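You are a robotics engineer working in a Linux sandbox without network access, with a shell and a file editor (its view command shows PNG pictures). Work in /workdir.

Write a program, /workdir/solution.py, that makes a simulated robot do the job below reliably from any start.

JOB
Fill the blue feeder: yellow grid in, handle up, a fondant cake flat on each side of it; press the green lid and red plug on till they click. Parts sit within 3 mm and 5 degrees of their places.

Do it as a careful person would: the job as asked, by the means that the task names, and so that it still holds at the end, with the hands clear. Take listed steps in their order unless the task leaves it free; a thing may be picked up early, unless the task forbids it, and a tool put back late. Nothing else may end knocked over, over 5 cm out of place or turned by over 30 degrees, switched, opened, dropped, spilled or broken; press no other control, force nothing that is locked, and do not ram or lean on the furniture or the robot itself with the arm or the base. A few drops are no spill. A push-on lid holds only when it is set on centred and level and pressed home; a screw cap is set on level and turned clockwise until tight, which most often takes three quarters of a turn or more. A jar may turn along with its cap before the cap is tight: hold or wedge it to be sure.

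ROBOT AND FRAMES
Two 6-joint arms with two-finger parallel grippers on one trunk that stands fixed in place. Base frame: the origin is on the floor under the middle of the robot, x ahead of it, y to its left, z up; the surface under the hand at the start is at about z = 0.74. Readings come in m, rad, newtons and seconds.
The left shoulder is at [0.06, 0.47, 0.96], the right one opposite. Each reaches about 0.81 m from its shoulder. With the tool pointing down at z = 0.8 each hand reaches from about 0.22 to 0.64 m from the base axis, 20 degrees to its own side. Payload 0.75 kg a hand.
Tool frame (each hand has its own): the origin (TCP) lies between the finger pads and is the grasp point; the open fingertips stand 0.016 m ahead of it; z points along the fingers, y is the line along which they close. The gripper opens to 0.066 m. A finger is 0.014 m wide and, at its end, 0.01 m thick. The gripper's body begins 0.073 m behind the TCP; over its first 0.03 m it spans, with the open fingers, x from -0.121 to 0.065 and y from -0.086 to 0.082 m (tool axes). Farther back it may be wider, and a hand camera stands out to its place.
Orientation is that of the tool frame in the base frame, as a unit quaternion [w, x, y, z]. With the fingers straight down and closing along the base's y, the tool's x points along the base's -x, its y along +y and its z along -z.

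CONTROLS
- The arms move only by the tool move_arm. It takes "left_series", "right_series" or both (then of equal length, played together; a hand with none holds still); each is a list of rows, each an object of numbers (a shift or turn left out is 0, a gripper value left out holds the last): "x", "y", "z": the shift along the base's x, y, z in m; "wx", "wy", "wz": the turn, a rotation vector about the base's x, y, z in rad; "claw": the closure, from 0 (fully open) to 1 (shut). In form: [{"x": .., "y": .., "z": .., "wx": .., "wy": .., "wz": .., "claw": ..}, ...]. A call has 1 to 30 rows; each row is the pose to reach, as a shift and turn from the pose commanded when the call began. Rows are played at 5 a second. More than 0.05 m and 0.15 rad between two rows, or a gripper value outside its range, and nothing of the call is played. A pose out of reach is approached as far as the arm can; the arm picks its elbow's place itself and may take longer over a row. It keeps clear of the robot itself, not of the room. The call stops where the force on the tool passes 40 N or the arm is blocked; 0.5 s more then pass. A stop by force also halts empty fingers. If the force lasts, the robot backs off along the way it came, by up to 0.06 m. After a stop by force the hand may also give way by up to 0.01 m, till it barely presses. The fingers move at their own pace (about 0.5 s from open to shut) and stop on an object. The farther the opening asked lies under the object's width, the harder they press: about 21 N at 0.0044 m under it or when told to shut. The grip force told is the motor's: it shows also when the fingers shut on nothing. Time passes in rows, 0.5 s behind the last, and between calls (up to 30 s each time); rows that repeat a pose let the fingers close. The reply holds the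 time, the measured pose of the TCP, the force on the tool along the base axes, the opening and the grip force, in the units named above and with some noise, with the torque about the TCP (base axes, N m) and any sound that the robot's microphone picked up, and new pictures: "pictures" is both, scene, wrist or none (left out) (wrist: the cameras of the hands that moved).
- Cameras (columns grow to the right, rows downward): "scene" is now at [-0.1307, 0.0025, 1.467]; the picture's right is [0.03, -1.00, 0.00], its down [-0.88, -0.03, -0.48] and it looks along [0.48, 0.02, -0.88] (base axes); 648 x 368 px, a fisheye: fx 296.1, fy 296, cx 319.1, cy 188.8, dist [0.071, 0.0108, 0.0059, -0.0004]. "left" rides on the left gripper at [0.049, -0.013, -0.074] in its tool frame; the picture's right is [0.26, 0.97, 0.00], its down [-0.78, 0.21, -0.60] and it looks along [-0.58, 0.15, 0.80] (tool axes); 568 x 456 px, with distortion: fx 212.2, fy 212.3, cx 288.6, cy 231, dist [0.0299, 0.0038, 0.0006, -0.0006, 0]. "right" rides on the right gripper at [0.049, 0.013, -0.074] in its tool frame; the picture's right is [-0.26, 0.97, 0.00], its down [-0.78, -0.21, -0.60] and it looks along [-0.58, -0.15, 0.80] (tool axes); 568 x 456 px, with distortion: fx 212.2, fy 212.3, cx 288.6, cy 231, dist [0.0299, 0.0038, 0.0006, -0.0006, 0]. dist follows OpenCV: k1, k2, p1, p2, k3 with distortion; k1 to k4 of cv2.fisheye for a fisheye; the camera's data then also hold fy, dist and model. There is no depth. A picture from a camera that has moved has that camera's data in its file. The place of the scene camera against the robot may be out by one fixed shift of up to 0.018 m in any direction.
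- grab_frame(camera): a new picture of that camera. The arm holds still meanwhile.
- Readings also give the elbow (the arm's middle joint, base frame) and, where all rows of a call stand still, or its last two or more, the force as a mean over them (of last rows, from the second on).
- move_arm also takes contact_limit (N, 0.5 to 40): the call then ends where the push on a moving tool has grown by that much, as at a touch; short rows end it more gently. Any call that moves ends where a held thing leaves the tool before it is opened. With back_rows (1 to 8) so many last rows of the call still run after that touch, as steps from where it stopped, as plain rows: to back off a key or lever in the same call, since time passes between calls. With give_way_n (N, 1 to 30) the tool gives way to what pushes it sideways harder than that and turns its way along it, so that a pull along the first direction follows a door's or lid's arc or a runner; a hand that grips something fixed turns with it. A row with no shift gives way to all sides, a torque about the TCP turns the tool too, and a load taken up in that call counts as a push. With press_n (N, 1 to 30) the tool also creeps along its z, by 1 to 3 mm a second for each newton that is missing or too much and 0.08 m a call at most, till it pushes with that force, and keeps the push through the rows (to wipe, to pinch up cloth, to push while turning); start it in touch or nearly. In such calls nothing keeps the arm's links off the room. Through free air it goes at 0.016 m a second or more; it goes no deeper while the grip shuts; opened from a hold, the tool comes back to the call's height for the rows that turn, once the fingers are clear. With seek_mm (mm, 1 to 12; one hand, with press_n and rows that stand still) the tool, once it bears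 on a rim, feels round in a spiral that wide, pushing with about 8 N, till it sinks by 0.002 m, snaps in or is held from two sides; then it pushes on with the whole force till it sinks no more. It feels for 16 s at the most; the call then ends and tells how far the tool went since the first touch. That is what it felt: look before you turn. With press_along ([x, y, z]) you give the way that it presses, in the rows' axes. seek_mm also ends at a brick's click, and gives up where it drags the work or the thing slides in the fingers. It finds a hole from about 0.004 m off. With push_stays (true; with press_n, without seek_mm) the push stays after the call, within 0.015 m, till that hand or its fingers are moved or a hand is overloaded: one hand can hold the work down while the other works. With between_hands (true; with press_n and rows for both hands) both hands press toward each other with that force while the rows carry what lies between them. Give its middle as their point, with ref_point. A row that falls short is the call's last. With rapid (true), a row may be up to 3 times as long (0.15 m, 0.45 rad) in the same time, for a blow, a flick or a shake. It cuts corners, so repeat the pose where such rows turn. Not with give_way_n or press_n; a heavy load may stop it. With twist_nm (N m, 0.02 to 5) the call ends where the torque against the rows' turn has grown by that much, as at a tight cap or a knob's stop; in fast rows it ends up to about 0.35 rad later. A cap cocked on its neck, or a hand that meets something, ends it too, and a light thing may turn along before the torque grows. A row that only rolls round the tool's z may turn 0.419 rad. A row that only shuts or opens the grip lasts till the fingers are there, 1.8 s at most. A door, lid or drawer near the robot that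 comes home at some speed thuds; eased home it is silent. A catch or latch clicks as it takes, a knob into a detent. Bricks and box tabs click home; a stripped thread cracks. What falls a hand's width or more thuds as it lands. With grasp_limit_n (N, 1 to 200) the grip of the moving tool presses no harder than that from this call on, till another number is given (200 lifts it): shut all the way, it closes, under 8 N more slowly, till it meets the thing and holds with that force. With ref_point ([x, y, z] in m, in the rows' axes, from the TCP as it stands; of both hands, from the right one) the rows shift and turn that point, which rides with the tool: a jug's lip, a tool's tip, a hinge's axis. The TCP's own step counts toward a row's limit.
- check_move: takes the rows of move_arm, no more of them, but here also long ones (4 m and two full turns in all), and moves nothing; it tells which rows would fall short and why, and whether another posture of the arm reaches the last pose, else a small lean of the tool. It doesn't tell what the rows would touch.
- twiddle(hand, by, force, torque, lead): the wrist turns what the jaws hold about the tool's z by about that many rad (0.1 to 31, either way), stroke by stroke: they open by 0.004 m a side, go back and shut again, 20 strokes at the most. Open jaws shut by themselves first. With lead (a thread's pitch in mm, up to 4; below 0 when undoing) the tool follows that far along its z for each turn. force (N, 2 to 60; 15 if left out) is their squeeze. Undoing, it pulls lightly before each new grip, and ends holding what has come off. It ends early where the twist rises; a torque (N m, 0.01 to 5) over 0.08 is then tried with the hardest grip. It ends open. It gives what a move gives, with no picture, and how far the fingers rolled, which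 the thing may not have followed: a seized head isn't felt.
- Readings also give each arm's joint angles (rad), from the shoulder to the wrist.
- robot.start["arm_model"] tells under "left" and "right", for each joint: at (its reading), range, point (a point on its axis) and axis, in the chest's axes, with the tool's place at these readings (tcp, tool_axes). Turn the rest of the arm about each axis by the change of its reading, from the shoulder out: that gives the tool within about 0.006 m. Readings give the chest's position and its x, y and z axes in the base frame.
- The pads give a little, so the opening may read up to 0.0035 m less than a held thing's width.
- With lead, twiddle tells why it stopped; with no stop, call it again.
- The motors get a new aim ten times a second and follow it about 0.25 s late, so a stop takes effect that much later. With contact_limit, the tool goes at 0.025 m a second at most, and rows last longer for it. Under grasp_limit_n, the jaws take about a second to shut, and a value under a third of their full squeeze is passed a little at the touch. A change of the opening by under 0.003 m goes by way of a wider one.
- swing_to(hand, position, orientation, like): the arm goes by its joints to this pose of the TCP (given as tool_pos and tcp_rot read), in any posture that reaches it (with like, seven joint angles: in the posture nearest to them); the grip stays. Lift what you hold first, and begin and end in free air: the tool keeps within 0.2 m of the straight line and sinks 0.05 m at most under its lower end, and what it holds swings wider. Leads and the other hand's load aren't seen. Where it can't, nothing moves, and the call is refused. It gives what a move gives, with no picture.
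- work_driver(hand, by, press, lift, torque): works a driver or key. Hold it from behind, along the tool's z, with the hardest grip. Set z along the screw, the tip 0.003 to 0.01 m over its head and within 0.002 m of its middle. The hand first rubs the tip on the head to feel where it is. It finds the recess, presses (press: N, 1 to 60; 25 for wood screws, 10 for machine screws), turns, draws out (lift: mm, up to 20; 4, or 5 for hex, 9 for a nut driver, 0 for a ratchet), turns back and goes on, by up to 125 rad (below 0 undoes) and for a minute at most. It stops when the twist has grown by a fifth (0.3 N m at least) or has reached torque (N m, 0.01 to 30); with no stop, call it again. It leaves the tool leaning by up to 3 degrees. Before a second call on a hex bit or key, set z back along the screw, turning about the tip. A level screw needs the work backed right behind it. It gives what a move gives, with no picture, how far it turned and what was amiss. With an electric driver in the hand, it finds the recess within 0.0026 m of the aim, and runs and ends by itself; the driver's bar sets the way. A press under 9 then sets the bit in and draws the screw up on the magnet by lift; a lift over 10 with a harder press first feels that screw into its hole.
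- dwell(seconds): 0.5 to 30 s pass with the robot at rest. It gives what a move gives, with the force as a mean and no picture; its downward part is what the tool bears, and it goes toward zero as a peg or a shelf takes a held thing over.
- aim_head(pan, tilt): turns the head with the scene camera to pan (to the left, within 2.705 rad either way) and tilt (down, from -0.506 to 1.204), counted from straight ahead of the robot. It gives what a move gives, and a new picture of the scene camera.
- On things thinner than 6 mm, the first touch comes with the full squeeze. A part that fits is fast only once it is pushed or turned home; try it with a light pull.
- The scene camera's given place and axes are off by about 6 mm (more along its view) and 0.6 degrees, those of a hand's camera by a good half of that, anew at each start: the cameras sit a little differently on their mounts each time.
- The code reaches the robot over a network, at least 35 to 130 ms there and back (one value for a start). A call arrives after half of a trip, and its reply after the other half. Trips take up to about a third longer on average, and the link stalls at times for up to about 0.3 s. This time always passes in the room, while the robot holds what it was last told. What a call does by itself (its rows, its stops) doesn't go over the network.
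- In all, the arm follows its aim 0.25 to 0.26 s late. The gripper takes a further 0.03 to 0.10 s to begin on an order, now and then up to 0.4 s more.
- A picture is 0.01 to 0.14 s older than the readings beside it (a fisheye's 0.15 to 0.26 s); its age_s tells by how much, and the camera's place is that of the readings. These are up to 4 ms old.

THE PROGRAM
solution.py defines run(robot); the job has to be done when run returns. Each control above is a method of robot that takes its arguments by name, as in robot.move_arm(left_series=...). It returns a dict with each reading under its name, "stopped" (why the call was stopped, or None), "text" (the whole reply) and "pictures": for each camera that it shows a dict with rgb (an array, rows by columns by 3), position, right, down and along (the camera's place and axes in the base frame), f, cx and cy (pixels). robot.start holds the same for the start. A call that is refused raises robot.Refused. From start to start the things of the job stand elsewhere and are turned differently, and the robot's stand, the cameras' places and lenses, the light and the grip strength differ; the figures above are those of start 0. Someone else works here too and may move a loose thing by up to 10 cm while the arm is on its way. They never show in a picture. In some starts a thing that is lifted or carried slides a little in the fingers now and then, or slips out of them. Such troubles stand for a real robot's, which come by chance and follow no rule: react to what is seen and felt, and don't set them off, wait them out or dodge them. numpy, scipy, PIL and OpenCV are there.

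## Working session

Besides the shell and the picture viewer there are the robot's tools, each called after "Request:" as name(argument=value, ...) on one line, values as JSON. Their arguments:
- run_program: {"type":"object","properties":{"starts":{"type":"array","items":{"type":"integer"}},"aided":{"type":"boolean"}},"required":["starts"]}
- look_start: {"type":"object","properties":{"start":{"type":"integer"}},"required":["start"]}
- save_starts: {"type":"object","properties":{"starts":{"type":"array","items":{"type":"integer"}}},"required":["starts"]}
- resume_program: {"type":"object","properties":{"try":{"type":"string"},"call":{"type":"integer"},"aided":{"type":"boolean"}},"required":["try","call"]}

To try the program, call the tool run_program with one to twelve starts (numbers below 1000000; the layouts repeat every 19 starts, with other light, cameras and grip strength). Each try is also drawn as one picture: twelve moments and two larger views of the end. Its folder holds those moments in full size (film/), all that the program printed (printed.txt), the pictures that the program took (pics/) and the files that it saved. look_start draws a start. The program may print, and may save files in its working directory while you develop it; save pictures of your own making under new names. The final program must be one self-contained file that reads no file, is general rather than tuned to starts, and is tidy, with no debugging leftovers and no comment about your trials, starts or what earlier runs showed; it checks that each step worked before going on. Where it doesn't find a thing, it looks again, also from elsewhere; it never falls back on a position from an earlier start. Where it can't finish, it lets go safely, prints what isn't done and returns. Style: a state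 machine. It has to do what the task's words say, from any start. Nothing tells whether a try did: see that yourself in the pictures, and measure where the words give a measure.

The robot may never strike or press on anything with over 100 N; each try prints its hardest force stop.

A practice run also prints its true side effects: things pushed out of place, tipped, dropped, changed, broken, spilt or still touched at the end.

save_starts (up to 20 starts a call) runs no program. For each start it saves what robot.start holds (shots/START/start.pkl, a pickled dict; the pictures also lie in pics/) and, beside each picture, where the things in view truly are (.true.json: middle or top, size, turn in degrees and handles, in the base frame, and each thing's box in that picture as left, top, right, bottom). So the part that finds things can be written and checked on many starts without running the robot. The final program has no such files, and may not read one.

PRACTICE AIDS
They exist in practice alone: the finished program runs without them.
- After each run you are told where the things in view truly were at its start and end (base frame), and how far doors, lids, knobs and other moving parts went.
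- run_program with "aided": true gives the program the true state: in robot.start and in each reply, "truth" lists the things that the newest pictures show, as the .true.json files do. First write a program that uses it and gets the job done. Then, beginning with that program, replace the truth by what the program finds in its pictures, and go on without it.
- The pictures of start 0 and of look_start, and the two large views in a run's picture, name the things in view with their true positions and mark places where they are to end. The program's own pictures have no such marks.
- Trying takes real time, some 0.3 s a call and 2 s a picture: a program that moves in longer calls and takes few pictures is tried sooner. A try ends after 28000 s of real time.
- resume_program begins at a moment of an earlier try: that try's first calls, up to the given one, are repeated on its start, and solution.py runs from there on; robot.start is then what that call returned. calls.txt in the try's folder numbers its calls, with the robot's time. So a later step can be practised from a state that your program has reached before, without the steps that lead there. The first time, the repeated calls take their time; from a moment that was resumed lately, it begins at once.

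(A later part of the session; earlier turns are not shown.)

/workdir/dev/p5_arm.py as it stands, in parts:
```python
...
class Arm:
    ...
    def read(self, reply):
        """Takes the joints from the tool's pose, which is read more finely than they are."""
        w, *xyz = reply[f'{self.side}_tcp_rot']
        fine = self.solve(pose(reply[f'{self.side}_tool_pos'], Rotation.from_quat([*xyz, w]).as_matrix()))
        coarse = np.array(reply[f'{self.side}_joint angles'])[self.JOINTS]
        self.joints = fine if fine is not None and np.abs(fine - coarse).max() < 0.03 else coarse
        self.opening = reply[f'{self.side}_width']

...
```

```bash
cd /workdir && cut -c1-160 runs/010_start0/trace.txt; sed -n '60,70p' runs/009_start20/calls.txt | cut -c1-200
```

```text
  0 mount right True
  0 mount left True
  5 left glide [ -1.8   0.1   0.4  -0.7  -1.7  -2.3] play [  3.0 -16.0   9.0   4.0  -6.0  -4.0]
  6 left 17 [  0.0  -0.2   0.7  -0.8 -14.6  -8.1] ch [  0.1   1.4   8.5  -4.9 -14.9  -2.2] play [  2.6   2.5  12.8   1.1  -8.2   3.3]
  7 left 14 [  0.3   0.1   3.5   0.7 -10.7   2.6] ch [  0.1   1.7   9.0   0.6  -9.6   5.0] play [  2.9   4.2  21.5   3.5 -17.8   1.3]
  8 left 14 [ -0.3  -0.8   0.8  -4.9  -8.6  -0.7] ch [  0.1   1.6   8.5   2.6  -9.3  -5.7] play [  3.3   4.9  21.1   2.8 -15.9  -0.8]
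  9 left 14 [  0.5   0.9  -1.2   3.7 -14.4  -0.9] ch [  0.1   0.3   2.0  -3.6  -0.5   1.0] play [  3.1   5.8  17.9   4.4 -14.9  -0.5]
 10 left 11 [ -1.0  -0.0  -0.7  -2.1  -5.2   1.4] ch [  0.1   0.9   4.2   5.6  -6.8  -1.7] play [  3.5   5.5  14.3   3.2 -13.6  -0.6]
 11 left 8 [ -0.3  -0.1   2.3  -3.5 -12.1   3.0] ch [  0.1   1.3   5.1  -2.7  -8.8  -3.9] play [  2.6  10.2  12.5   0.2 -13.2  -4.8]
 12 left 5 [  1.0  -0.9   3.8  -6.3 -19.5  -4.0] ch [  0.1   3.3  11.4   0.5 -14.4  -7.6] play [  3.2   9.8  25.2   1.2 -21.0  -2.1]
 13 left 2 [ -0.1   0.8  -2.0   0.9 -17.8  -3.0] ch [  0.1   4.4  14.2   3.0 -12.1  -0.2] play [  2.5  12.9  14.6  10.0 -13.9   1.7]
 14 left 0 [ -0.4   0.6  -0.1  -0.4 -11.8   4.3] ch [  0.1  -0.1   0.1   2.6  -3.1   1.7] play [  2.8  12.4  14.8   9.5 -17.2   0.8]
 15 left 0 [ -1.2   0.4  -5.3  -3.5  -9.3   2.4] ch [  0.1  -0.1   0.1   0.7  -3.2  -5.4] play [  3.1  10.2   0.5   2.6  -4.5  -0.7]
 16 left 0 [ -0.1   1.4  -5.8   2.3 -18.6   0.1] ch [  0.1  -0.1   0.1  -3.1  -4.8  -3.3] play [  2.4  11.6  -2.0   5.4  -7.4  -3.4]
 18 left glide [ -1.0   1.4  -2.5  -4.1   1.2  -3.0] play [  3.0 -16.0   9.0   4.0  -6.0  -4.0]
 19 left 17 [ -0.2  -0.1   5.1 -11.0  -0.7  -5.4] ch [  0.1  -0.1   0.1   0.9  -7.9   0.5] play [  3.9 -17.7  25.7   2.2 -22.7  -2.6]
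 20 left 14 [  0.0  -0.2   1.0 -12.8  -3.9  -0.4] ch [  0.1   3.5  20.3   1.9 -23.1  -2.1] play [  3.1   5.9  20.0   4.1 -16.9  -2.0]
 21 left 14 [ -0.4   0.1   0.8 -11.0  -2.9  -2.0] ch [  0.1   0.4   2.4  -0.3  -1.9  -0.1] play [  3.1   6.5  21.9   3.6 -20.9  -1.0]
 22 left 14 [ -0.2  -0.1   0.8 -11.1  -5.6  -1.4] ch [  0.1   0.3   2.0  -0.8  -3.7   1.0] play [  2.5   7.2  23.2   5.3 -22.3  -1.0]
 23 left 11 [ -0.2  -0.1  -0.2 -12.8  -6.7   0.2] ch [  0.1   2.0   8.9   0.5 -10.5  -1.9] play [  2.3  10.0  16.7   4.1 -16.3   0.4]
 24 left 8 [ -0.4   0.7  -2.4  -9.7  -1.8   9.3] ch [  0.1   1.6   6.2  -0.2  -7.8  -2.6] play [  2.6   9.7  10.0   3.5 -12.7  -8.2]
 25 left 5 [ -0.0   0.4  -0.9 -12.5  -9.7  -0.5] ch [  0.1  -0.1   0.1   1.2  -3.6 -10.5] play [  2.5  10.4   2.8   4.2  -5.9  -4.7]
 26 left 2 [  0.8  -0.3   2.3 -17.3 -14.5  -2.4] ch [  0.1   1.4   4.3   2.1  -6.9  -1.9] play [  3.1  12.5   5.0   5.3  -5.8  -1.6]
 27 left 0 [ -1.0  -0.5   1.6 -16.9  -8.6  -2.2] ch [  0.1   3.1   8.5   3.8  -7.9  -0.6] play [  1.8  15.0   5.6   4.2  -8.9  -1.6]
 28 left 0 [ -0.5  -0.2  -1.1 -15.6 -12.8  -1.3] ch [  0.1   1.1   3.2  -4.7  -5.5   1.2] play [  1.4  15.1   2.1  -1.9  -5.0   0.4]
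 29 left 0 [ -0.5  -0.2  -1.4 -15.6 -12.8  -1.3] ch [  0.1  -0.1   0.1  -2.7  -0.6   1.6] play [  1.5  14.8   1.6  -4.7  -4.9   7.1]
 31 left glide [ -0.3   0.1  -2.8   3.1   2.5  -1.7] play [ -3.0 -16.0   9.0   4.0  -6.0  -4.0]
 32 left 17 [ -0.0  -0.2  -0.1   0.4   4.4   6.6] ch [  0.1  -0.1   0.1  -0.8  -1.4   1.4] play [ -2.8 -14.6   4.6   2.4  -1.1  -4.8]
 33 left 14 [ -0.7   0.2   0.7  -1.1   3.3  -4.8] ch [  0.1   0.7   8.3   0.2  -7.8  -8.9] play [ -1.9 -11.2  -0.2  -2.9  -0.8  -2.3]
 34 left 14 [ -0.4  -0.4  -0.8  -2.7   2.2  -3.1] ch [  0.1  -0.1   0.1  -2.1  -2.7   4.1] play [ -2.2 -13.3  -1.6  -9.9   2.4   6.2]
 35 left 14 [  0.3   0.5   0.3   0.4   1.0   4.4] ch [  0.1  -0.1   0.1  -3.0   0.3   3.5] play [ -1.9 -10.2  -3.1  -7.1   1.6   0.9]
 36 left 11 [  0.9  -0.0   1.9  -2.7  -2.1   3.7] ch [  0.1   1.1   8.9   3.8 -10.4  -7.8] play [ -1.6  -9.9   1.6   0.7  -0.3  -7.9]
 37 left 8 [ -1.0   0.0   0.1  -4.1   0.2  -5.5] ch [  0.1   1.8  12.7   4.9 -11.2  -7.4] play [ -2.2  13.9  -7.4  -2.4   4.0  -0.3]
 38 left 5 [  0.7  -0.6   2.1  -8.3  -5.4   1.6] ch [  0.1   1.4   7.5  -2.4 -11.6   2.0] play [ -1.9  15.7  -5.0  -6.5   5.5   2.8]
 39 left 2 [  0.6   0.8   0.4  -2.4  -5.1   2.9] ch [  0.1   2.6  11.9   2.2  -9.9  -4.8] play [ -1.8  18.1  -6.7   3.2   4.6  -5.7]
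 40 left 0 [  0.4  -0.0   0.8  -8.6  -4.5   5.7] ch [  0.1   1.3   5.4   5.5  -7.5  -5.7] play [ -1.7  21.5 -12.5   3.5  10.8  -9.6]
 41 left 0 [ -1.0  -0.8  -1.6 -11.3  -0.8  -3.8] ch [  0.1   0.4   1.8   1.6  -1.1  -6.1] play [ -1.7  18.0 -11.8  -3.8  11.8  -3.6]
 42 left 0 [ -0.0   1.4  -2.7  -1.4  -5.3  -4.3] ch [  0.1  -0.1   0.1  -6.5   0.1   4.7] play [ -1.1  18.8 -14.3  -5.0   8.3   4.7]
 44 left glide [  0.9   0.2  -2.7  -2.2  -0.4  -0.9] play [ -3.0 -16.0   9.0   4.0  -6.0  -4.0]
 45 left 17 [  0.2   0.4   0.5  -2.5   6.7   4.7] ch [  0.1  -0.1   0.1   3.9   1.6   1.3] play [ -2.4 -15.4   8.4   4.2   0.4  -4.1]
 46 left 14 [ -0.2   0.1   3.9  -3.6   3.2  -4.6] ch [  0.1   0.9   9.8   3.5 -11.2  -8.1] play [ -2.9 -13.5  17.4   6.5 -17.7  -7.2]
 47 left 14 [  0.6   0.3  -2.4  -5.0   3.0   1.2] ch [  0.1   1.1  10.9   0.8 -12.6   0.9] play [ -1.9 -13.1   8.2   5.9  -7.7  -4.9]
 48 left 14 [ -0.7  -0.2  -2.9  -8.0   8.9   1.3] ch [  0.1  -0.1   0.1   3.0   0.5  -1.1] play [ -2.0 -12.6   4.5   2.1  -5.2  -5.3]
 49 left 11 [ -0.2   0.3  -0.0  -8.0   2.7  -0.2] ch [  0.1  -0.1   0.1  -3.2  -1.1  -1.3] play [ -2.2  -7.6  -5.4  -2.3   1.7  -3.1]
 50 left 8 [  0.4   0.2   1.0  -9.4  -2.6  -4.8] ch [  0.1   1.3   7.4   1.2 -10.0  -2.8] play [ -1.9  12.7  -4.6  -0.7   1.2   2.2]
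 51 left 5 [ -1.5   0.1   0.5 -12.5   7.2   0.2] ch [  0.1   2.0   9.5   3.4 -10.5   1.4] play [ -1.9  17.3 -12.8  -2.2   3.2   7.5]
 52 left 2 [  1.8  -0.3   3.0 -12.5  -6.6   3.3] ch [  0.1   2.0   7.9  -3.5 -13.9  -4.2] play [ -1.7  15.6   0.3   1.3  -3.3  -3.8]
 53 left 0 [  0.5  -0.2   3.4 -13.9  -2.5   2.4] ch [  0.1   2.9  11.1   7.4  -7.5  -6.2] play [ -1.8  20.8   1.4   8.0  -5.0  -6.8]
 54 left 0 [ -0.1   0.7  -2.0 -12.5  -0.5   4.9] ch [  0.1   2.0   7.4   2.6  -6.9  -4.7] play [ -1.6  24.4 -11.9   8.2   5.0  -8.7]
 55 left 0 [ -1.0  -0.4  -2.8 -18.3   0.1  -5.5] ch [  0.1  -0.1   0.1   2.2  -2.8  -5.9] play [ -1.4  22.8 -13.2   1.5   6.1  -0.6]
60 164.1 s move_arm
61 167.1 s move_arm
62 170.1 s move_arm
63 170.9 s move_arm
64 173.2 s move_arm
65 174.1 s move_arm
66 176.7 s move_arm
67 179.6 s move_arm
68 180.3 s move_arm
69 182.7 s move_arm
70 187.2 s move_arm
```

```bash
cd /workdir && cat > solution.py <<'EOF'
MODE='a'
def run(robot):
    def show(tag):
        r=robot.move_arm(left_series=[{'z':0.0}],pictures='scene')
        print(tag,r['left_tool_pos'],r['left_contact_force'],r['left_width'],r['left_grip_force'],[(t['name'][-6:],t['centre'],t['yaw']) for t in r['truth'] if t['name'] in('fondant feeder','fondant cake') and t['centre'][1]<.2])
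    show('before')
    if MODE=='a':
        robot.move_arm(left_series=[{'claw':1-0.0432/0.066}]); show('open')
    if MODE=='b':
        robot.move_arm(left_series=[{'claw':1.0}]*5,grasp_limit_n=1); show('limit')
    if MODE=='c':
        robot.move_arm(left_series=[{'claw':1-w/66} for w in (30,36,38,39,40,41,42,43,43.5)]); show('open')
    robot.move_arm(left_series=[{'z':z/1e3} for z in (20,40,60,80)]); show('up')
EOF
```

```text
(no output)
```

Request:
resume_program(try="009_start20", call=65, aided=true)

```text
start 20: the program ran to its end; ended at 179 s after 5 calls; force stops 0; side effects: none; picture: runs/011_start20/film.png
truly, at the start (base frame, m): fondant feeder middle [0.481, 0.055, 0.767], turned -95.0 degrees; bee grid middle [0.448, 0.248, 0.762], turned -108.0 degrees; fondant cake middle [0.39, 0.396, 0.759], turned -61.0 degrees; fondant cake middle [0.543, 0.419, 0.759], turned 89.0 degrees; feeder lid middle [0.476, -0.091, 0.754], turned -88.0 degrees; vent plug middle [0.394, -0.201, 0.751], turned -49.0 degrees; kitchen scale middle [0.44, -0.335, 0.749], turned -90.0 degrees; silicone spatula middle [0.66, 0.36, 0.746], turned -86.0 degrees; marker pen middle [0.63, 0.13, 0.749], turned -82.0 degrees; kitchen scale tare button middle [0.364, -0.39, 0.759], slid to -0.0 (shut 0.0, open 0.002)
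truly, at the end (base frame, m): fondant feeder middle [0.477, 0.055, 0.767], turned -95.0 degrees; bee grid middle [0.478, 0.056, 0.766], turned 85.0 degrees; fondant cake middle [0.39, 0.396, 0.759], turned -61.0 degrees; fondant cake middle [0.451, 0.059, 0.766], turned 85.0 degrees; feeder lid middle [0.476, -0.091, 0.754], turned -88.0 degrees; vent plug middle [0.394, -0.201, 0.751], turned -49.0 degrees; marker pen middle [0.63, 0.13, 0.749], turned -82.0 degrees; silicone spatula middle [0.66, 0.36, 0.746], turned -86.0 degrees; kitchen scale middle [0.44, -0.335, 0.749], turned -90.0 degrees; top wax paper sheet middle [0.714, -0.193, 0.741]; middle wax paper sheet middle [0.713, -0.195, 0.741]; bottom wax paper sheet middle [0.712, -0.197, 0.74]
truly, parts that move: kitchen scale tare button slides from 0 (shut) to 2 (open) mm: -0 at the start, -0 to -0 on the way, -0 at the end; opened carton front flap turns from 0 (shut) to 150 (open) degrees: -0 at the start, -0 to -0 on the way, -0 at the end
before [0.4517, 0.0642, 0.8081] [-0.4, -0.3, 0.7] 0.0418 20.1 [('feeder', [0.482, 0.055, 0.767], -95.0), ('t cake', [0.451, 0.059, 0.779], 86.0)]
open [0.4517, 0.064, 0.8079] [-2.0, 1.5, 2.1] 0.0434 0.1 [('feeder', [0.477, 0.055, 0.767], -95.0), ('t cake', [0.451, 0.059, 0.766], 85.0)]
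up [0.4496, 0.0653, 0.8686] [1.3, -1.5, -4.3] 0.0434 0.1 [('feeder', [0.477, 0.055, 0.767], -95.0), ('t cake', [0.451, 0.059, 0.766], 85.0)]
```

```bash
cd /workdir && sed -i "s/^MODE='a'/MODE='b'/" solution.py
```

```text
(no output)
```

Request:
resume_program(try="009_start20", call=65, aided=true)

```text
start 20: the program ran to its end; ended at 179 s after 5 calls; force stops 0; side effects: feeder cake2 is still touched; picture: runs/012_start20/film.png
truly, at the start (base frame, m): fondant feeder middle [0.481, 0.055, 0.767], turned -95.0 degrees; bee grid middle [0.448, 0.248, 0.762], turned -108.0 degrees; fondant cake middle [0.39, 0.396, 0.759], turned -61.0 degrees; fondant cake middle [0.543, 0.419, 0.759], turned 89.0 degrees; feeder lid middle [0.476, -0.091, 0.754], turned -88.0 degrees; vent plug middle [0.394, -0.201, 0.751], turned -49.0 degrees; kitchen scale middle [0.44, -0.335, 0.749], turned -90.0 degrees; silicone spatula middle [0.66, 0.36, 0.746], turned -86.0 degrees; marker pen middle [0.63, 0.13, 0.749], turned -82.0 degrees; kitchen scale tare button middle [0.364, -0.39, 0.759], slid to -0.0 (shut 0.0, open 0.002)
truly, at the end (base frame, m): fondant feeder middle [0.478, 0.056, 0.767], turned -95.0 degrees; bee grid middle [0.479, 0.056, 0.767], turned 85.0 degrees; fondant cake middle [0.39, 0.396, 0.759], turned -61.0 degrees; fondant cake middle [0.447, 0.061, 0.835], turned 85.0 degrees; feeder lid middle [0.476, -0.091, 0.754], turned -88.0 degrees; vent plug middle [0.394, -0.201, 0.751], turned -49.0 degrees; marker pen middle [0.63, 0.13, 0.749], turned -82.0 degrees; silicone spatula middle [0.66, 0.36, 0.746], turned -86.0 degrees; kitchen scale middle [0.44, -0.335, 0.749], turned -90.0 degrees; top wax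 paper sheet middle [0.714, -0.193, 0.741]; middle wax paper sheet middle [0.713, -0.195, 0.741]; bottom wax paper sheet middle [0.712, -0.197, 0.74]
truly, parts that move: kitchen scale tare button slides from 0 (shut) to 2 (open) mm: -0 at the start, -0 to -0 on the way, -0 at the end
before [0.4517, 0.0642, 0.8081] [0.0, -0.7, 0.7] 0.0418 19.8 [('feeder', [0.482, 0.055, 0.767], -95.0), ('t cake', [0.451, 0.059, 0.779], 86.0)]
limit [0.4513, 0.0641, 0.8066] [-1.6, 2.0, 0.4] 0.0421 2.6 [('feeder', [0.482, 0.055, 0.767], -95.0), ('t cake', [0.451, 0.059, 0.778], 85.0)]
up [0.4489, 0.0663, 0.864] [1.4, -2.0, -8.0] 0.0421 2.4 [('feeder', [0.478, 0.056, 0.767], -95.0), ('t cake', [0.447, 0.061, 0.835], 85.0)]
```

```bash
cd /workdir && sed -i "s/^MODE='b'/MODE='c'/" solution.py
```

```text
(no output)
```

Request:
resume_program(try="009_start20", call=65, aided=true)

```text
start 20: the program ran to its end; ended at 181 s after 5 calls; force stops 0; side effects: none; picture: runs/013_start20/film.png
truly, at the start (base frame, m): fondant feeder middle [0.481, 0.055, 0.767], turned -95.0 degrees; bee grid middle [0.448, 0.248, 0.762], turned -108.0 degrees; fondant cake middle [0.39, 0.396, 0.759], turned -61.0 degrees; fondant cake middle [0.543, 0.419, 0.759], turned 89.0 degrees; feeder lid middle [0.476, -0.091, 0.754], turned -88.0 degrees; vent plug middle [0.394, -0.201, 0.751], turned -49.0 degrees; kitchen scale middle [0.44, -0.335, 0.749], turned -90.0 degrees; silicone spatula middle [0.66, 0.36, 0.746], turned -86.0 degrees; marker pen middle [0.63, 0.13, 0.749], turned -82.0 degrees; kitchen scale tare button middle [0.364, -0.39, 0.759], slid to -0.0 (shut 0.0, open 0.002)
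truly, at the end (base frame, m): fondant feeder middle [0.476, 0.056, 0.767], turned -95.0 degrees; bee grid middle [0.477, 0.056, 0.766], turned 85.0 degrees; fondant cake middle [0.39, 0.396, 0.759], turned -61.0 degrees; fondant cake middle [0.451, 0.058, 0.766], turned 85.0 degrees; feeder lid middle [0.476, -0.091, 0.754], turned -88.0 degrees; vent plug middle [0.394, -0.201, 0.751], turned -49.0 degrees; marker pen middle [0.63, 0.13, 0.749], turned -82.0 degrees; silicone spatula middle [0.66, 0.36, 0.746], turned -86.0 degrees; kitchen scale middle [0.44, -0.335, 0.749], turned -90.0 degrees; top wax paper sheet middle [0.714, -0.193, 0.741]; middle wax paper sheet middle [0.713, -0.195, 0.741]; bottom wax paper sheet middle [0.712, -0.197, 0.74]
truly, parts that move: kitchen scale tare button slides from 0 (shut) to 2 (open) mm: -0 at the start, -0 to -0 on the way, -0 at the end
before [0.4517, 0.0642, 0.8081] [0.0, -0.6, 0.7] 0.0418 19.8 [('feeder', [0.482, 0.055, 0.767], -95.0), ('t cake', [0.451, 0.059, 0.779], 86.0)]
open [0.4519, 0.0635, 0.8062] [2.3, -1.7, 1.2] 0.0438 0.1 [('feeder', [0.476, 0.056, 0.767], -95.0), ('t cake', [0.452, 0.058, 0.766], 85.0)]
up [0.4504, 0.0649, 0.869] [0.7, -2.6, -5.7] 0.0438 0.1 [('feeder', [0.476, 0.056, 0.767], -95.0), ('t cake', [0.451, 0.058, 0.766], 85.0)]
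```

```bash
cd /workdir && sed -i "s/^MODE='c'/MODE='a'/; s/0.0432/0.0465/" solution.py
```

```text
(no output)
```

Request:
resume_program(try="009_start20", call=65, aided=true)

```text
start 20: the program ran to its end; ended at 178 s after 5 calls; force stops 0; side effects: none; picture: runs/014_start20/film.png
truly, at the start (base frame, m): fondant feeder middle [0.481, 0.055, 0.767], turned -95.0 degrees; bee grid middle [0.448, 0.248, 0.762], turned -108.0 degrees; fondant cake middle [0.39, 0.396, 0.759], turned -61.0 degrees; fondant cake middle [0.543, 0.419, 0.759], turned 89.0 degrees; feeder lid middle [0.476, -0.091, 0.754], turned -88.0 degrees; vent plug middle [0.394, -0.201, 0.751], turned -49.0 degrees; kitchen scale middle [0.44, -0.335, 0.749], turned -90.0 degrees; silicone spatula middle [0.66, 0.36, 0.746], turned -86.0 degrees; marker pen middle [0.63, 0.13, 0.749], turned -82.0 degrees; kitchen scale tare button middle [0.364, -0.39, 0.759], slid to -0.0 (shut 0.0, open 0.002)
truly, at the end (base frame, m): fondant feeder middle [0.477, 0.055, 0.767], turned -95.0 degrees; bee grid middle [0.478, 0.056, 0.766], turned 85.0 degrees; fondant cake middle [0.39, 0.396, 0.759], turned -61.0 degrees; fondant cake middle [0.451, 0.059, 0.766], turned 85.0 degrees; feeder lid middle [0.476, -0.091, 0.754], turned -88.0 degrees; vent plug middle [0.394, -0.201, 0.751], turned -49.0 degrees; marker pen middle [0.63, 0.13, 0.749], turned -82.0 degrees; silicone spatula middle [0.66, 0.36, 0.746], turned -86.0 degrees; kitchen scale middle [0.44, -0.335, 0.749], turned -90.0 degrees; top wax paper sheet middle [0.714, -0.193, 0.741]; middle wax paper sheet middle [0.713, -0.195, 0.741]; bottom wax paper sheet middle [0.712, -0.197, 0.74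]
truly, parts that move: kitchen scale tare button slides from 0 (shut) to 2 (open) mm: -0 at the start, -0 to -0 on the way, -0 at the end
before [0.4517, 0.0642, 0.8081] [0.0, -0.6, 0.7] 0.0418 19.8 [('feeder', [0.482, 0.055, 0.767], -95.0), ('t cake', [0.451, 0.059, 0.779], 86.0)]
open [0.4518, 0.0641, 0.8079] [-2.8, 3.2, 1.8] 0.0468 0.0 [('feeder', [0.477, 0.055, 0.767], -95.0), ('t cake', [0.451, 0.059, 0.766], 85.0)]
up [0.45, 0.065, 0.8683] [2.0, -2.7, -5.4] 0.0468 0.1 [('feeder', [0.477, 0.055, 0.767], -95.0), ('t cake', [0.451, 0.059, 0.766], 85.0)]
```

```bash
cd /workdir && python3 - <<'EOF'
s=open('solution.py').read()
s=s.replace("    show('before')\n","    robot.move_arm(left_series=[{'z':z/1e3,'x':x/1e3} for x,z in ((2,20),(2,40),(1,30),(0,20),(0,15),(0,9))]); show('before')\n").replace('0.0465','0.056')
open('solution.py','w').write(s)
EOF
```

```text
(no output)
```

Request:
resume_program(try="009_start20", call=65, aided=true)

```text
start 20: the program ran to its end; ended at 180 s after 6 calls; force stops 0; side effects: none; picture: runs/015_start20/film.png
truly, at the start (base frame, m): fondant feeder middle [0.481, 0.055, 0.767], turned -95.0 degrees; bee grid middle [0.448, 0.248, 0.762], turned -108.0 degrees; fondant cake middle [0.39, 0.396, 0.759], turned -61.0 degrees; fondant cake middle [0.543, 0.419, 0.759], turned 89.0 degrees; feeder lid middle [0.476, -0.091, 0.754], turned -88.0 degrees; vent plug middle [0.394, -0.201, 0.751], turned -49.0 degrees; kitchen scale middle [0.44, -0.335, 0.749], turned -90.0 degrees; silicone spatula middle [0.66, 0.36, 0.746], turned -86.0 degrees; marker pen middle [0.63, 0.13, 0.749], turned -82.0 degrees; kitchen scale tare button middle [0.364, -0.39, 0.759], slid to -0.0 (shut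 0.0, open 0.002)
truly, at the end (base frame, m): fondant feeder middle [0.481, 0.055, 0.767], turned -95.0 degrees; bee grid middle [0.482, 0.055, 0.766], turned 85.0 degrees; fondant cake middle [0.39, 0.396, 0.759], turned -61.0 degrees; fondant cake middle [0.454, 0.059, 0.766], turned 85.0 degrees; feeder lid middle [0.476, -0.091, 0.754], turned -88.0 degrees; vent plug middle [0.394, -0.201, 0.751], turned -49.0 degrees; marker pen middle [0.63, 0.13, 0.749], turned -82.0 degrees; silicone spatula middle [0.66, 0.36, 0.746], turned -86.0 degrees; kitchen scale middle [0.44, -0.335, 0.749], turned -90.0 degrees; top wax paper sheet middle [0.714, -0.193, 0.741]; middle wax paper sheet middle [0.713, -0.195, 0.741]; bottom wax paper sheet middle [0.712, -0.197, 0.74]
truly, parts that move: kitchen scale tare button slides from 0 (shut) to 2 (open) mm: -0 at the start, -0 to -0 on the way, -0 at the end
before [0.4524, 0.0644, 0.8146] [1.1, -3.1, 1.0] 0.0418 20.1 [('feeder', [0.481, 0.055, 0.767], -95.0), ('t cake', [0.452, 0.059, 0.786], 85.0)]
open [0.4521, 0.0641, 0.8145] [-3.4, 4.2, 0.9] 0.0556 0.0 [('feeder', [0.481, 0.055, 0.767], -95.0), ('t cake', [0.454, 0.059, 0.766], 85.0)]
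up [0.4502, 0.0649, 0.8788] [-0.1, -1.2, -6.0] 0.0556 0.1 [('feeder', [0.481, 0.055, 0.767], -95.0), ('t cake', [0.454, 0.059, 0.766], 85.0)]
```

```bash
cd /workdir; ls; ls dev; wc -l dev/p*.py; cat dev/build.py; cat dev/hooks.py
```

```text
dev
dev_bak1
my
pics
runs
shots
solution.py
start0
build.py
cal.py
calls.py
hooks.py
jt.py
kin0.py
lib.py
mont.py
ov.py
p1_geom.py
p2_shapes.py
p2b_parts.py
p3_view.py
p4_search.py
p5_arm.py
p6_belief.py
p7_plan.py
p8_rig.py
p9_job.py
t1.py
t2.py
t3.py
t4.py
t5.py
t6.py
t7.py
t8.py
x1.py
x2.py
x3.py
xlib.py
   87 dev/p1_geom.py
  100 dev/p2_shapes.py
   31 dev/p2b_parts.py
  215 dev/p3_view.py
   51 dev/p4_search.py
  105 dev/p5_arm.py
  199 dev/p6_belief.py
  177 dev/p7_plan.py
  181 dev/p8_rig.py
  355 dev/p9_job.py
 1501 total
import sys,re
parts=('p1_geom','p2_shapes','p2b_parts','p3_view','p4_search','p5_arm','p6_belief','p7_plan','p8_rig','p9_job')
src='\n'.join(open(f'/workdir/dev/{f}.py').read() for f in parts)
if 'final' in sys.argv: src=''.join(l for l in src.splitlines(True) if not l.rstrip().endswith('#dev'))
else: src+=open('/workdir/dev/hooks.py').read()
compile(src,'solution','exec')
open('/workdir/solution.py','w').write(src); print(len(src.splitlines()),'lines')

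# ------------------------------------------------------------------ development hooks
import pickle, traceback, os
LOG, LINES, NOTES = [], [], []
TN = {'fondant feeder': FEEDER, 'bee grid': GRID, 'feeder lid': LID, 'vent plug': PLUG, 'fondant cake': 'cake'}
def show(d): return '[' + ' '.join('%.1f' % v for v in np.r_[d[:3] / MM, d[3:] / DEG]) + ']'
def trace(*a):
    LINES.append(f'{len(LOG) - 1:3d} ' + ' '.join(map(str, a)))
def checkpoint(job, state): pass
def note(camera, name, s, surprise):
    NOTES.append(f'{camera[0]}{camera[-1]*(camera[-1]==chr(33))}:{name[:4]} ' + (f'{s.support:.2f}/{s.edges}/{surprise:.0f}' if s else '-'))
def overlay(rig, cameras, names):
    trace('   see', '  '.join(NOTES)); NOTES.clear()
    b = rig.belief
    LOG[-1][3].update(bodies={c: [(n, p) for n, (_, p) in zip(*b.bodies(c))] for c in cameras},
                      places={n: b.place(n) for n in [*b.known(), *SIDES]}, names=names,
                      belief=pickle.dumps((b.values, b.parents, b.mounts, b.cov)), lost=set(b.lost))
class Recorder:
    def __init__(s, robot):
        s._r, s.start, s.Refused = robot, robot.start, robot.Refused
        LOG.append(('start', {}, robot.start, {}))
    def __getattr__(s, name):
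        def call(**kw):
            rep = getattr(s._r, name)(**kw)
            LOG.append((name, kw, rep, {}))
            extra = [l for l in rep['text'].split('\n') if not l.startswith(('left', 'right', 'chest', 'head', 't:', 'stops so far'))]
            if extra: trace('   TEXT', ' | '.join(extra)[:300])
            return rep
        return call
_run = run
def run(robot):
    try:
        _run(Recorder(robot))
    except Exception:
        trace(traceback.format_exc()); print(traceback.format_exc()[-600:])
    finally:
        open('trace.txt', 'w').write('\n'.join(LINES) + '\n')
        pickle.dump(LOG, open('log.pkl', 'wb'))
        print('; '.join(l.split('FINAL offset')[1] for l in LINES if 'FINAL' in l))
```

```bash
cd /workdir; cat dev/p1_geom.py dev/p2_shapes.py dev/p2b_parts.py
```

```text
import collections
import itertools
import re

import cv2
import numpy as np
from scipy.spatial.transform import Rotation

MM = 0.001
DEG = np.pi / 180
TABLE = 0.74
UP = np.array([0.0, 0.0, 1.0])


# ------------------------------------------------------------------ poses

def turn(vector):
    return cv2.Rodrigues(np.asarray(vector, float))[0]


def turn_vector(matrix):
    return Rotation.from_matrix(matrix).as_rotvec()


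def pose(position=(0, 0, 0), rotation=np.eye(3)):
    result = np.eye(4)
    result[:3, :3], result[:3, 3] = rotation, position
    return result


def flat_pose(x, y, z, yaw=0.0):
    return pose((x, y, z), turn(UP * yaw))


def inverse(p):
    return pose(-p[:3, :3].T @ p[:3, 3], p[:3, :3].T)


def apply(p, points):
    return np.asarray(points) @ p[:3, :3].T + p[:3, 3]


def nudged(p, step):
    """The pose shifted by step[:3] and turned about its own origin by step[3:]."""
    return pose(p[:3, 3] + step[:3], turn(step[3:]) @ p[:3, :3])


def difference(a, b):
    """The step that nudges b onto a."""
    return np.r_[a[:3, 3] - b[:3, 3], turn_vector(a[:3, :3] @ b[:3, :3].T)]


def yaw_of(p):
    return np.arctan2(p[1, 0], p[0, 0])


def wrapped(angle, period=2 * np.pi):
    return (angle + period / 2) % period - period / 2


def unit(vectors):
    return vectors / np.maximum(np.linalg.norm(vectors, axis=-1, keepdims=True), 1e-12)


def orthonormal(matrix):
    u, _, v = np.linalg.svd(matrix)
    return u @ v


def angle_about(axis, a, b):
    """The turn about axis that takes a toward b."""
    return np.arctan2(np.linalg.det([axis, a, b]), a @ b - (a @ axis) * (b @ axis))


def raised(place, height):
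    return pose(place[:3, 3] + UP * height, place[:3, :3])


def misfit(offset):
    """One length that sums up how badly an offset (shift and turn) would do for lowering a part into its place."""
    return max(np.linalg.norm([*offset[:2], 0.07 * offset[5]]), abs(offset[2]) / 3, 0.03 * np.hypot(*offset[3:5]))


def variances(shift, angle):
    """A pose's covariance from spreads in mm and degrees, each one number or three."""
    return np.diag(np.r_[np.broadcast_to(shift, 3) * MM, np.broadcast_to(angle, 3) * DEG] ** 2)


# ------------------------------------------------------------------ shapes

class Shape:
    """A part as boxes and upright drums, with sample points along its edges.

    Its origin is the middle of its underside. Lengths are given in mm.
    """

    SPACING = 3.0

    def __init__(self, colour, extent=(0, 0, 0)):
        self.colour = colour
        self.half_length, self.half_width, self.height = np.array(extent) * MM
        self.boxes, self.drums, self.samples = [], [], []

    def _add(self, points, tangent, normal_a, normal_b, rounding, mark):
        columns = [np.broadcast_to(c, points.shape) for c in (points * MM, tangent, normal_a, normal_b)]
        extras = np.broadcast_to([rounding * MM, mark * MM], (len(points), 2))
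        self.samples.append(np.hstack(columns + [extras]))

    def _line(self, start, end, normal_a, normal_b, rounding=0.0, mark=0, spacing=SPACING):
        length = np.linalg.norm(end - start)
        if length > 6:
            steps = np.linspace(2.5, length - 2.5, max(2, int(length / spacing)))
            tangent = (end - start) / length
            self._add(start + steps[:, None] * tangent, tangent, normal_a, normal_b, rounding, mark)

    def _circle(self, radius, z, outward, upward, rounding=0.0, mark=0):
        angles = np.linspace(0, 2 * np.pi, 60, endpoint=False)
        radial = np.c_[np.cos(angles), np.sin(angles), 0 * angles]
        self._add(radial * radius + UP * z, np.cross(UP, radial), radial * outward, UP * upward, rounding, mark)

    def box(self, xs, ys, zs, rounding=0.0):
        bounds, axes = np.array([xs, ys, zs], float), np.eye(3)
        self.boxes.append(bounds.T * MM)
        for along, i, j in itertools.product(range(3), (0, 1), (0, 1)):
            a, b = (along + 1) % 3, (along + 2) % 3
            corner = axes[a] * bounds[a, i] + axes[b] * bounds[b, j]
            ends = [corner + axes[along] * value for value in bounds[along]]
            self._line(*ends, axes[a] * (2 * i - 1), axes[b] * (2 * j - 1), rounding)
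        return self

    def drum(self, radius, zs, rounding=(0.0, 0.0)):
        self.drums.append(np.array([radius, *zs]) * MM)
        self._circle(radius, zs[0], 1, -1, rounding[0])
        self._circle(radius, zs[1], 1, 1, rounding[1])
        return self

    def slot(self, xs, ys, z):
        """The outline of an opening in a level face."""
        corners = np.array([[xs[0], ys[0], z], [xs[1], ys[0], z], [xs[1], ys[1], z], [xs[0], ys[1], z]], float)
        gap = min(np.ptp(xs), np.ptp(ys))
        for start, end in zip(corners, np.roll(corners, -1, 0)):
            self._line(start, end, np.cross(UP, unit(end - start)), UP, mark=gap, spacing=7.0)
        return self

    def bore(self, radius, z):
        self._circle(radius, z, -1, 1, mark=radius)
        return self

    def edges(self, eye):
        """Edge samples, with the outlines of the drums as seen from eye."""
        rows = list(self.samples)
        reach, bearing = np.hypot(*eye[:2]), np.arctan2(eye[1], eye[0])
        for radius, low, high in self.drums:
            for side in (-1, 1) if reach > radius * 1.1 else ():
                angle = bearing + side * np.arccos(radius / reach)
                radial = np.array([np.cos(angle), np.sin(angle), 0])
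                rows.append([np.r_[radial * radius + UP * z, UP, radial, radial, 0, 0]
                             for z in np.linspace(low + 2 * MM, high - 2 * MM, 7)])
        return np.vstack(rows)

    def hit(self, eye, rays):
        """How far each ray goes till it meets the shape, and which face it meets."""
        depth, face = np.full(len(rays), np.inf), np.zeros(len(rays), int)
        rays = np.where(np.abs(rays) < 1e-9, 1e-9, rays)

        def keep(near, far, faces):
            nearer = (near <= far) & (near > 0) & (near < depth)
            depth[nearer], face[nearer] = near[nearer], faces[nearer]

        for low, high in self.boxes:
            a, b = (low - eye) / rays, (high - eye) / rays
            near = np.minimum(a, b)
            keep(near.max(1), np.maximum(a, b).min(1), near.argmax(1))
        for radius, low, high in self.drums:
            square, half = (rays[:, :2] ** 2).sum(1), rays[:, :2] @ eye[:2]
            root = half ** 2 - square * (eye[:2] @ eye[:2] - radius ** 2)
            spread = np.sqrt(np.maximum(root, 0))
            a, b = (low - eye[2]) / rays[:, 2], (high - eye[2]) / rays[:, 2]
            side, cap = (-half - spread) / square, np.minimum(a, b)
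            far = np.where(root > 0, np.minimum((spread - half) / square, np.maximum(a, b)), -np.inf)
            keep(np.maximum(side, cap), far, np.where(cap > side, 2, 3))
        return depth, face


def span(half):
    return -half, half


def feeder_shape():
    shape = Shape('blue', (58, 66, 54)).box(span(55.5), span(63.5), (0, 3))
    for side in (-1, 1):
        shape.box(sorted((side * 55.5, side * 58)), span(66), (0, 54))
        shape.box(span(58), sorted((side * 63.5, side * 66)), (0, 54))
        shape.slot(span(40), sorted((side * 17.5, side * 43.5)), 3)
    return shape


def grid_shape():
    shape = Shape('yellow', (54, 62, 45)).box(span(54), span(62), (0, 2.7)).box(span(40), span(2), (1, 45), 1.5)
    for side, row, column in itertools.product((-1, 1), range(6), (-34, 0, 34)):
        y = side * (10.3 + 8 * row)
        shape.slot((column - 14.5, column + 14.5), (y - 2.2, y + 2.2), 2.7)
    return shape


FEEDER, GRID, LID, PLUG = 'feeder', 'grid', 'lid', 'plug'
CAKES = ('first cake', 'second cake')
CAKE_SHAPE = Shape('cream', (50, 21, 38)).box(span(50), span(21), (0.5, 37.7), 2.5)
SHAPES = {
    FEEDER: feeder_shape(),
    LID: Shape('green', (61.5, 69.5, 28)).box(span(61.5), span(69.5), (0, 10.5)).drum(18.5, (10.5, 28), (0, 1.5))
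    .bore(10.3, 28),
    GRID: grid_shape(),
    CAKES[0]: CAKE_SHAPE,
    CAKES[1]: CAKE_SHAPE,
    PLUG: Shape('red', (15, 15, 23)).drum(15, (8, 23), (1, 2)).drum(9, (0, 8)),
}
```

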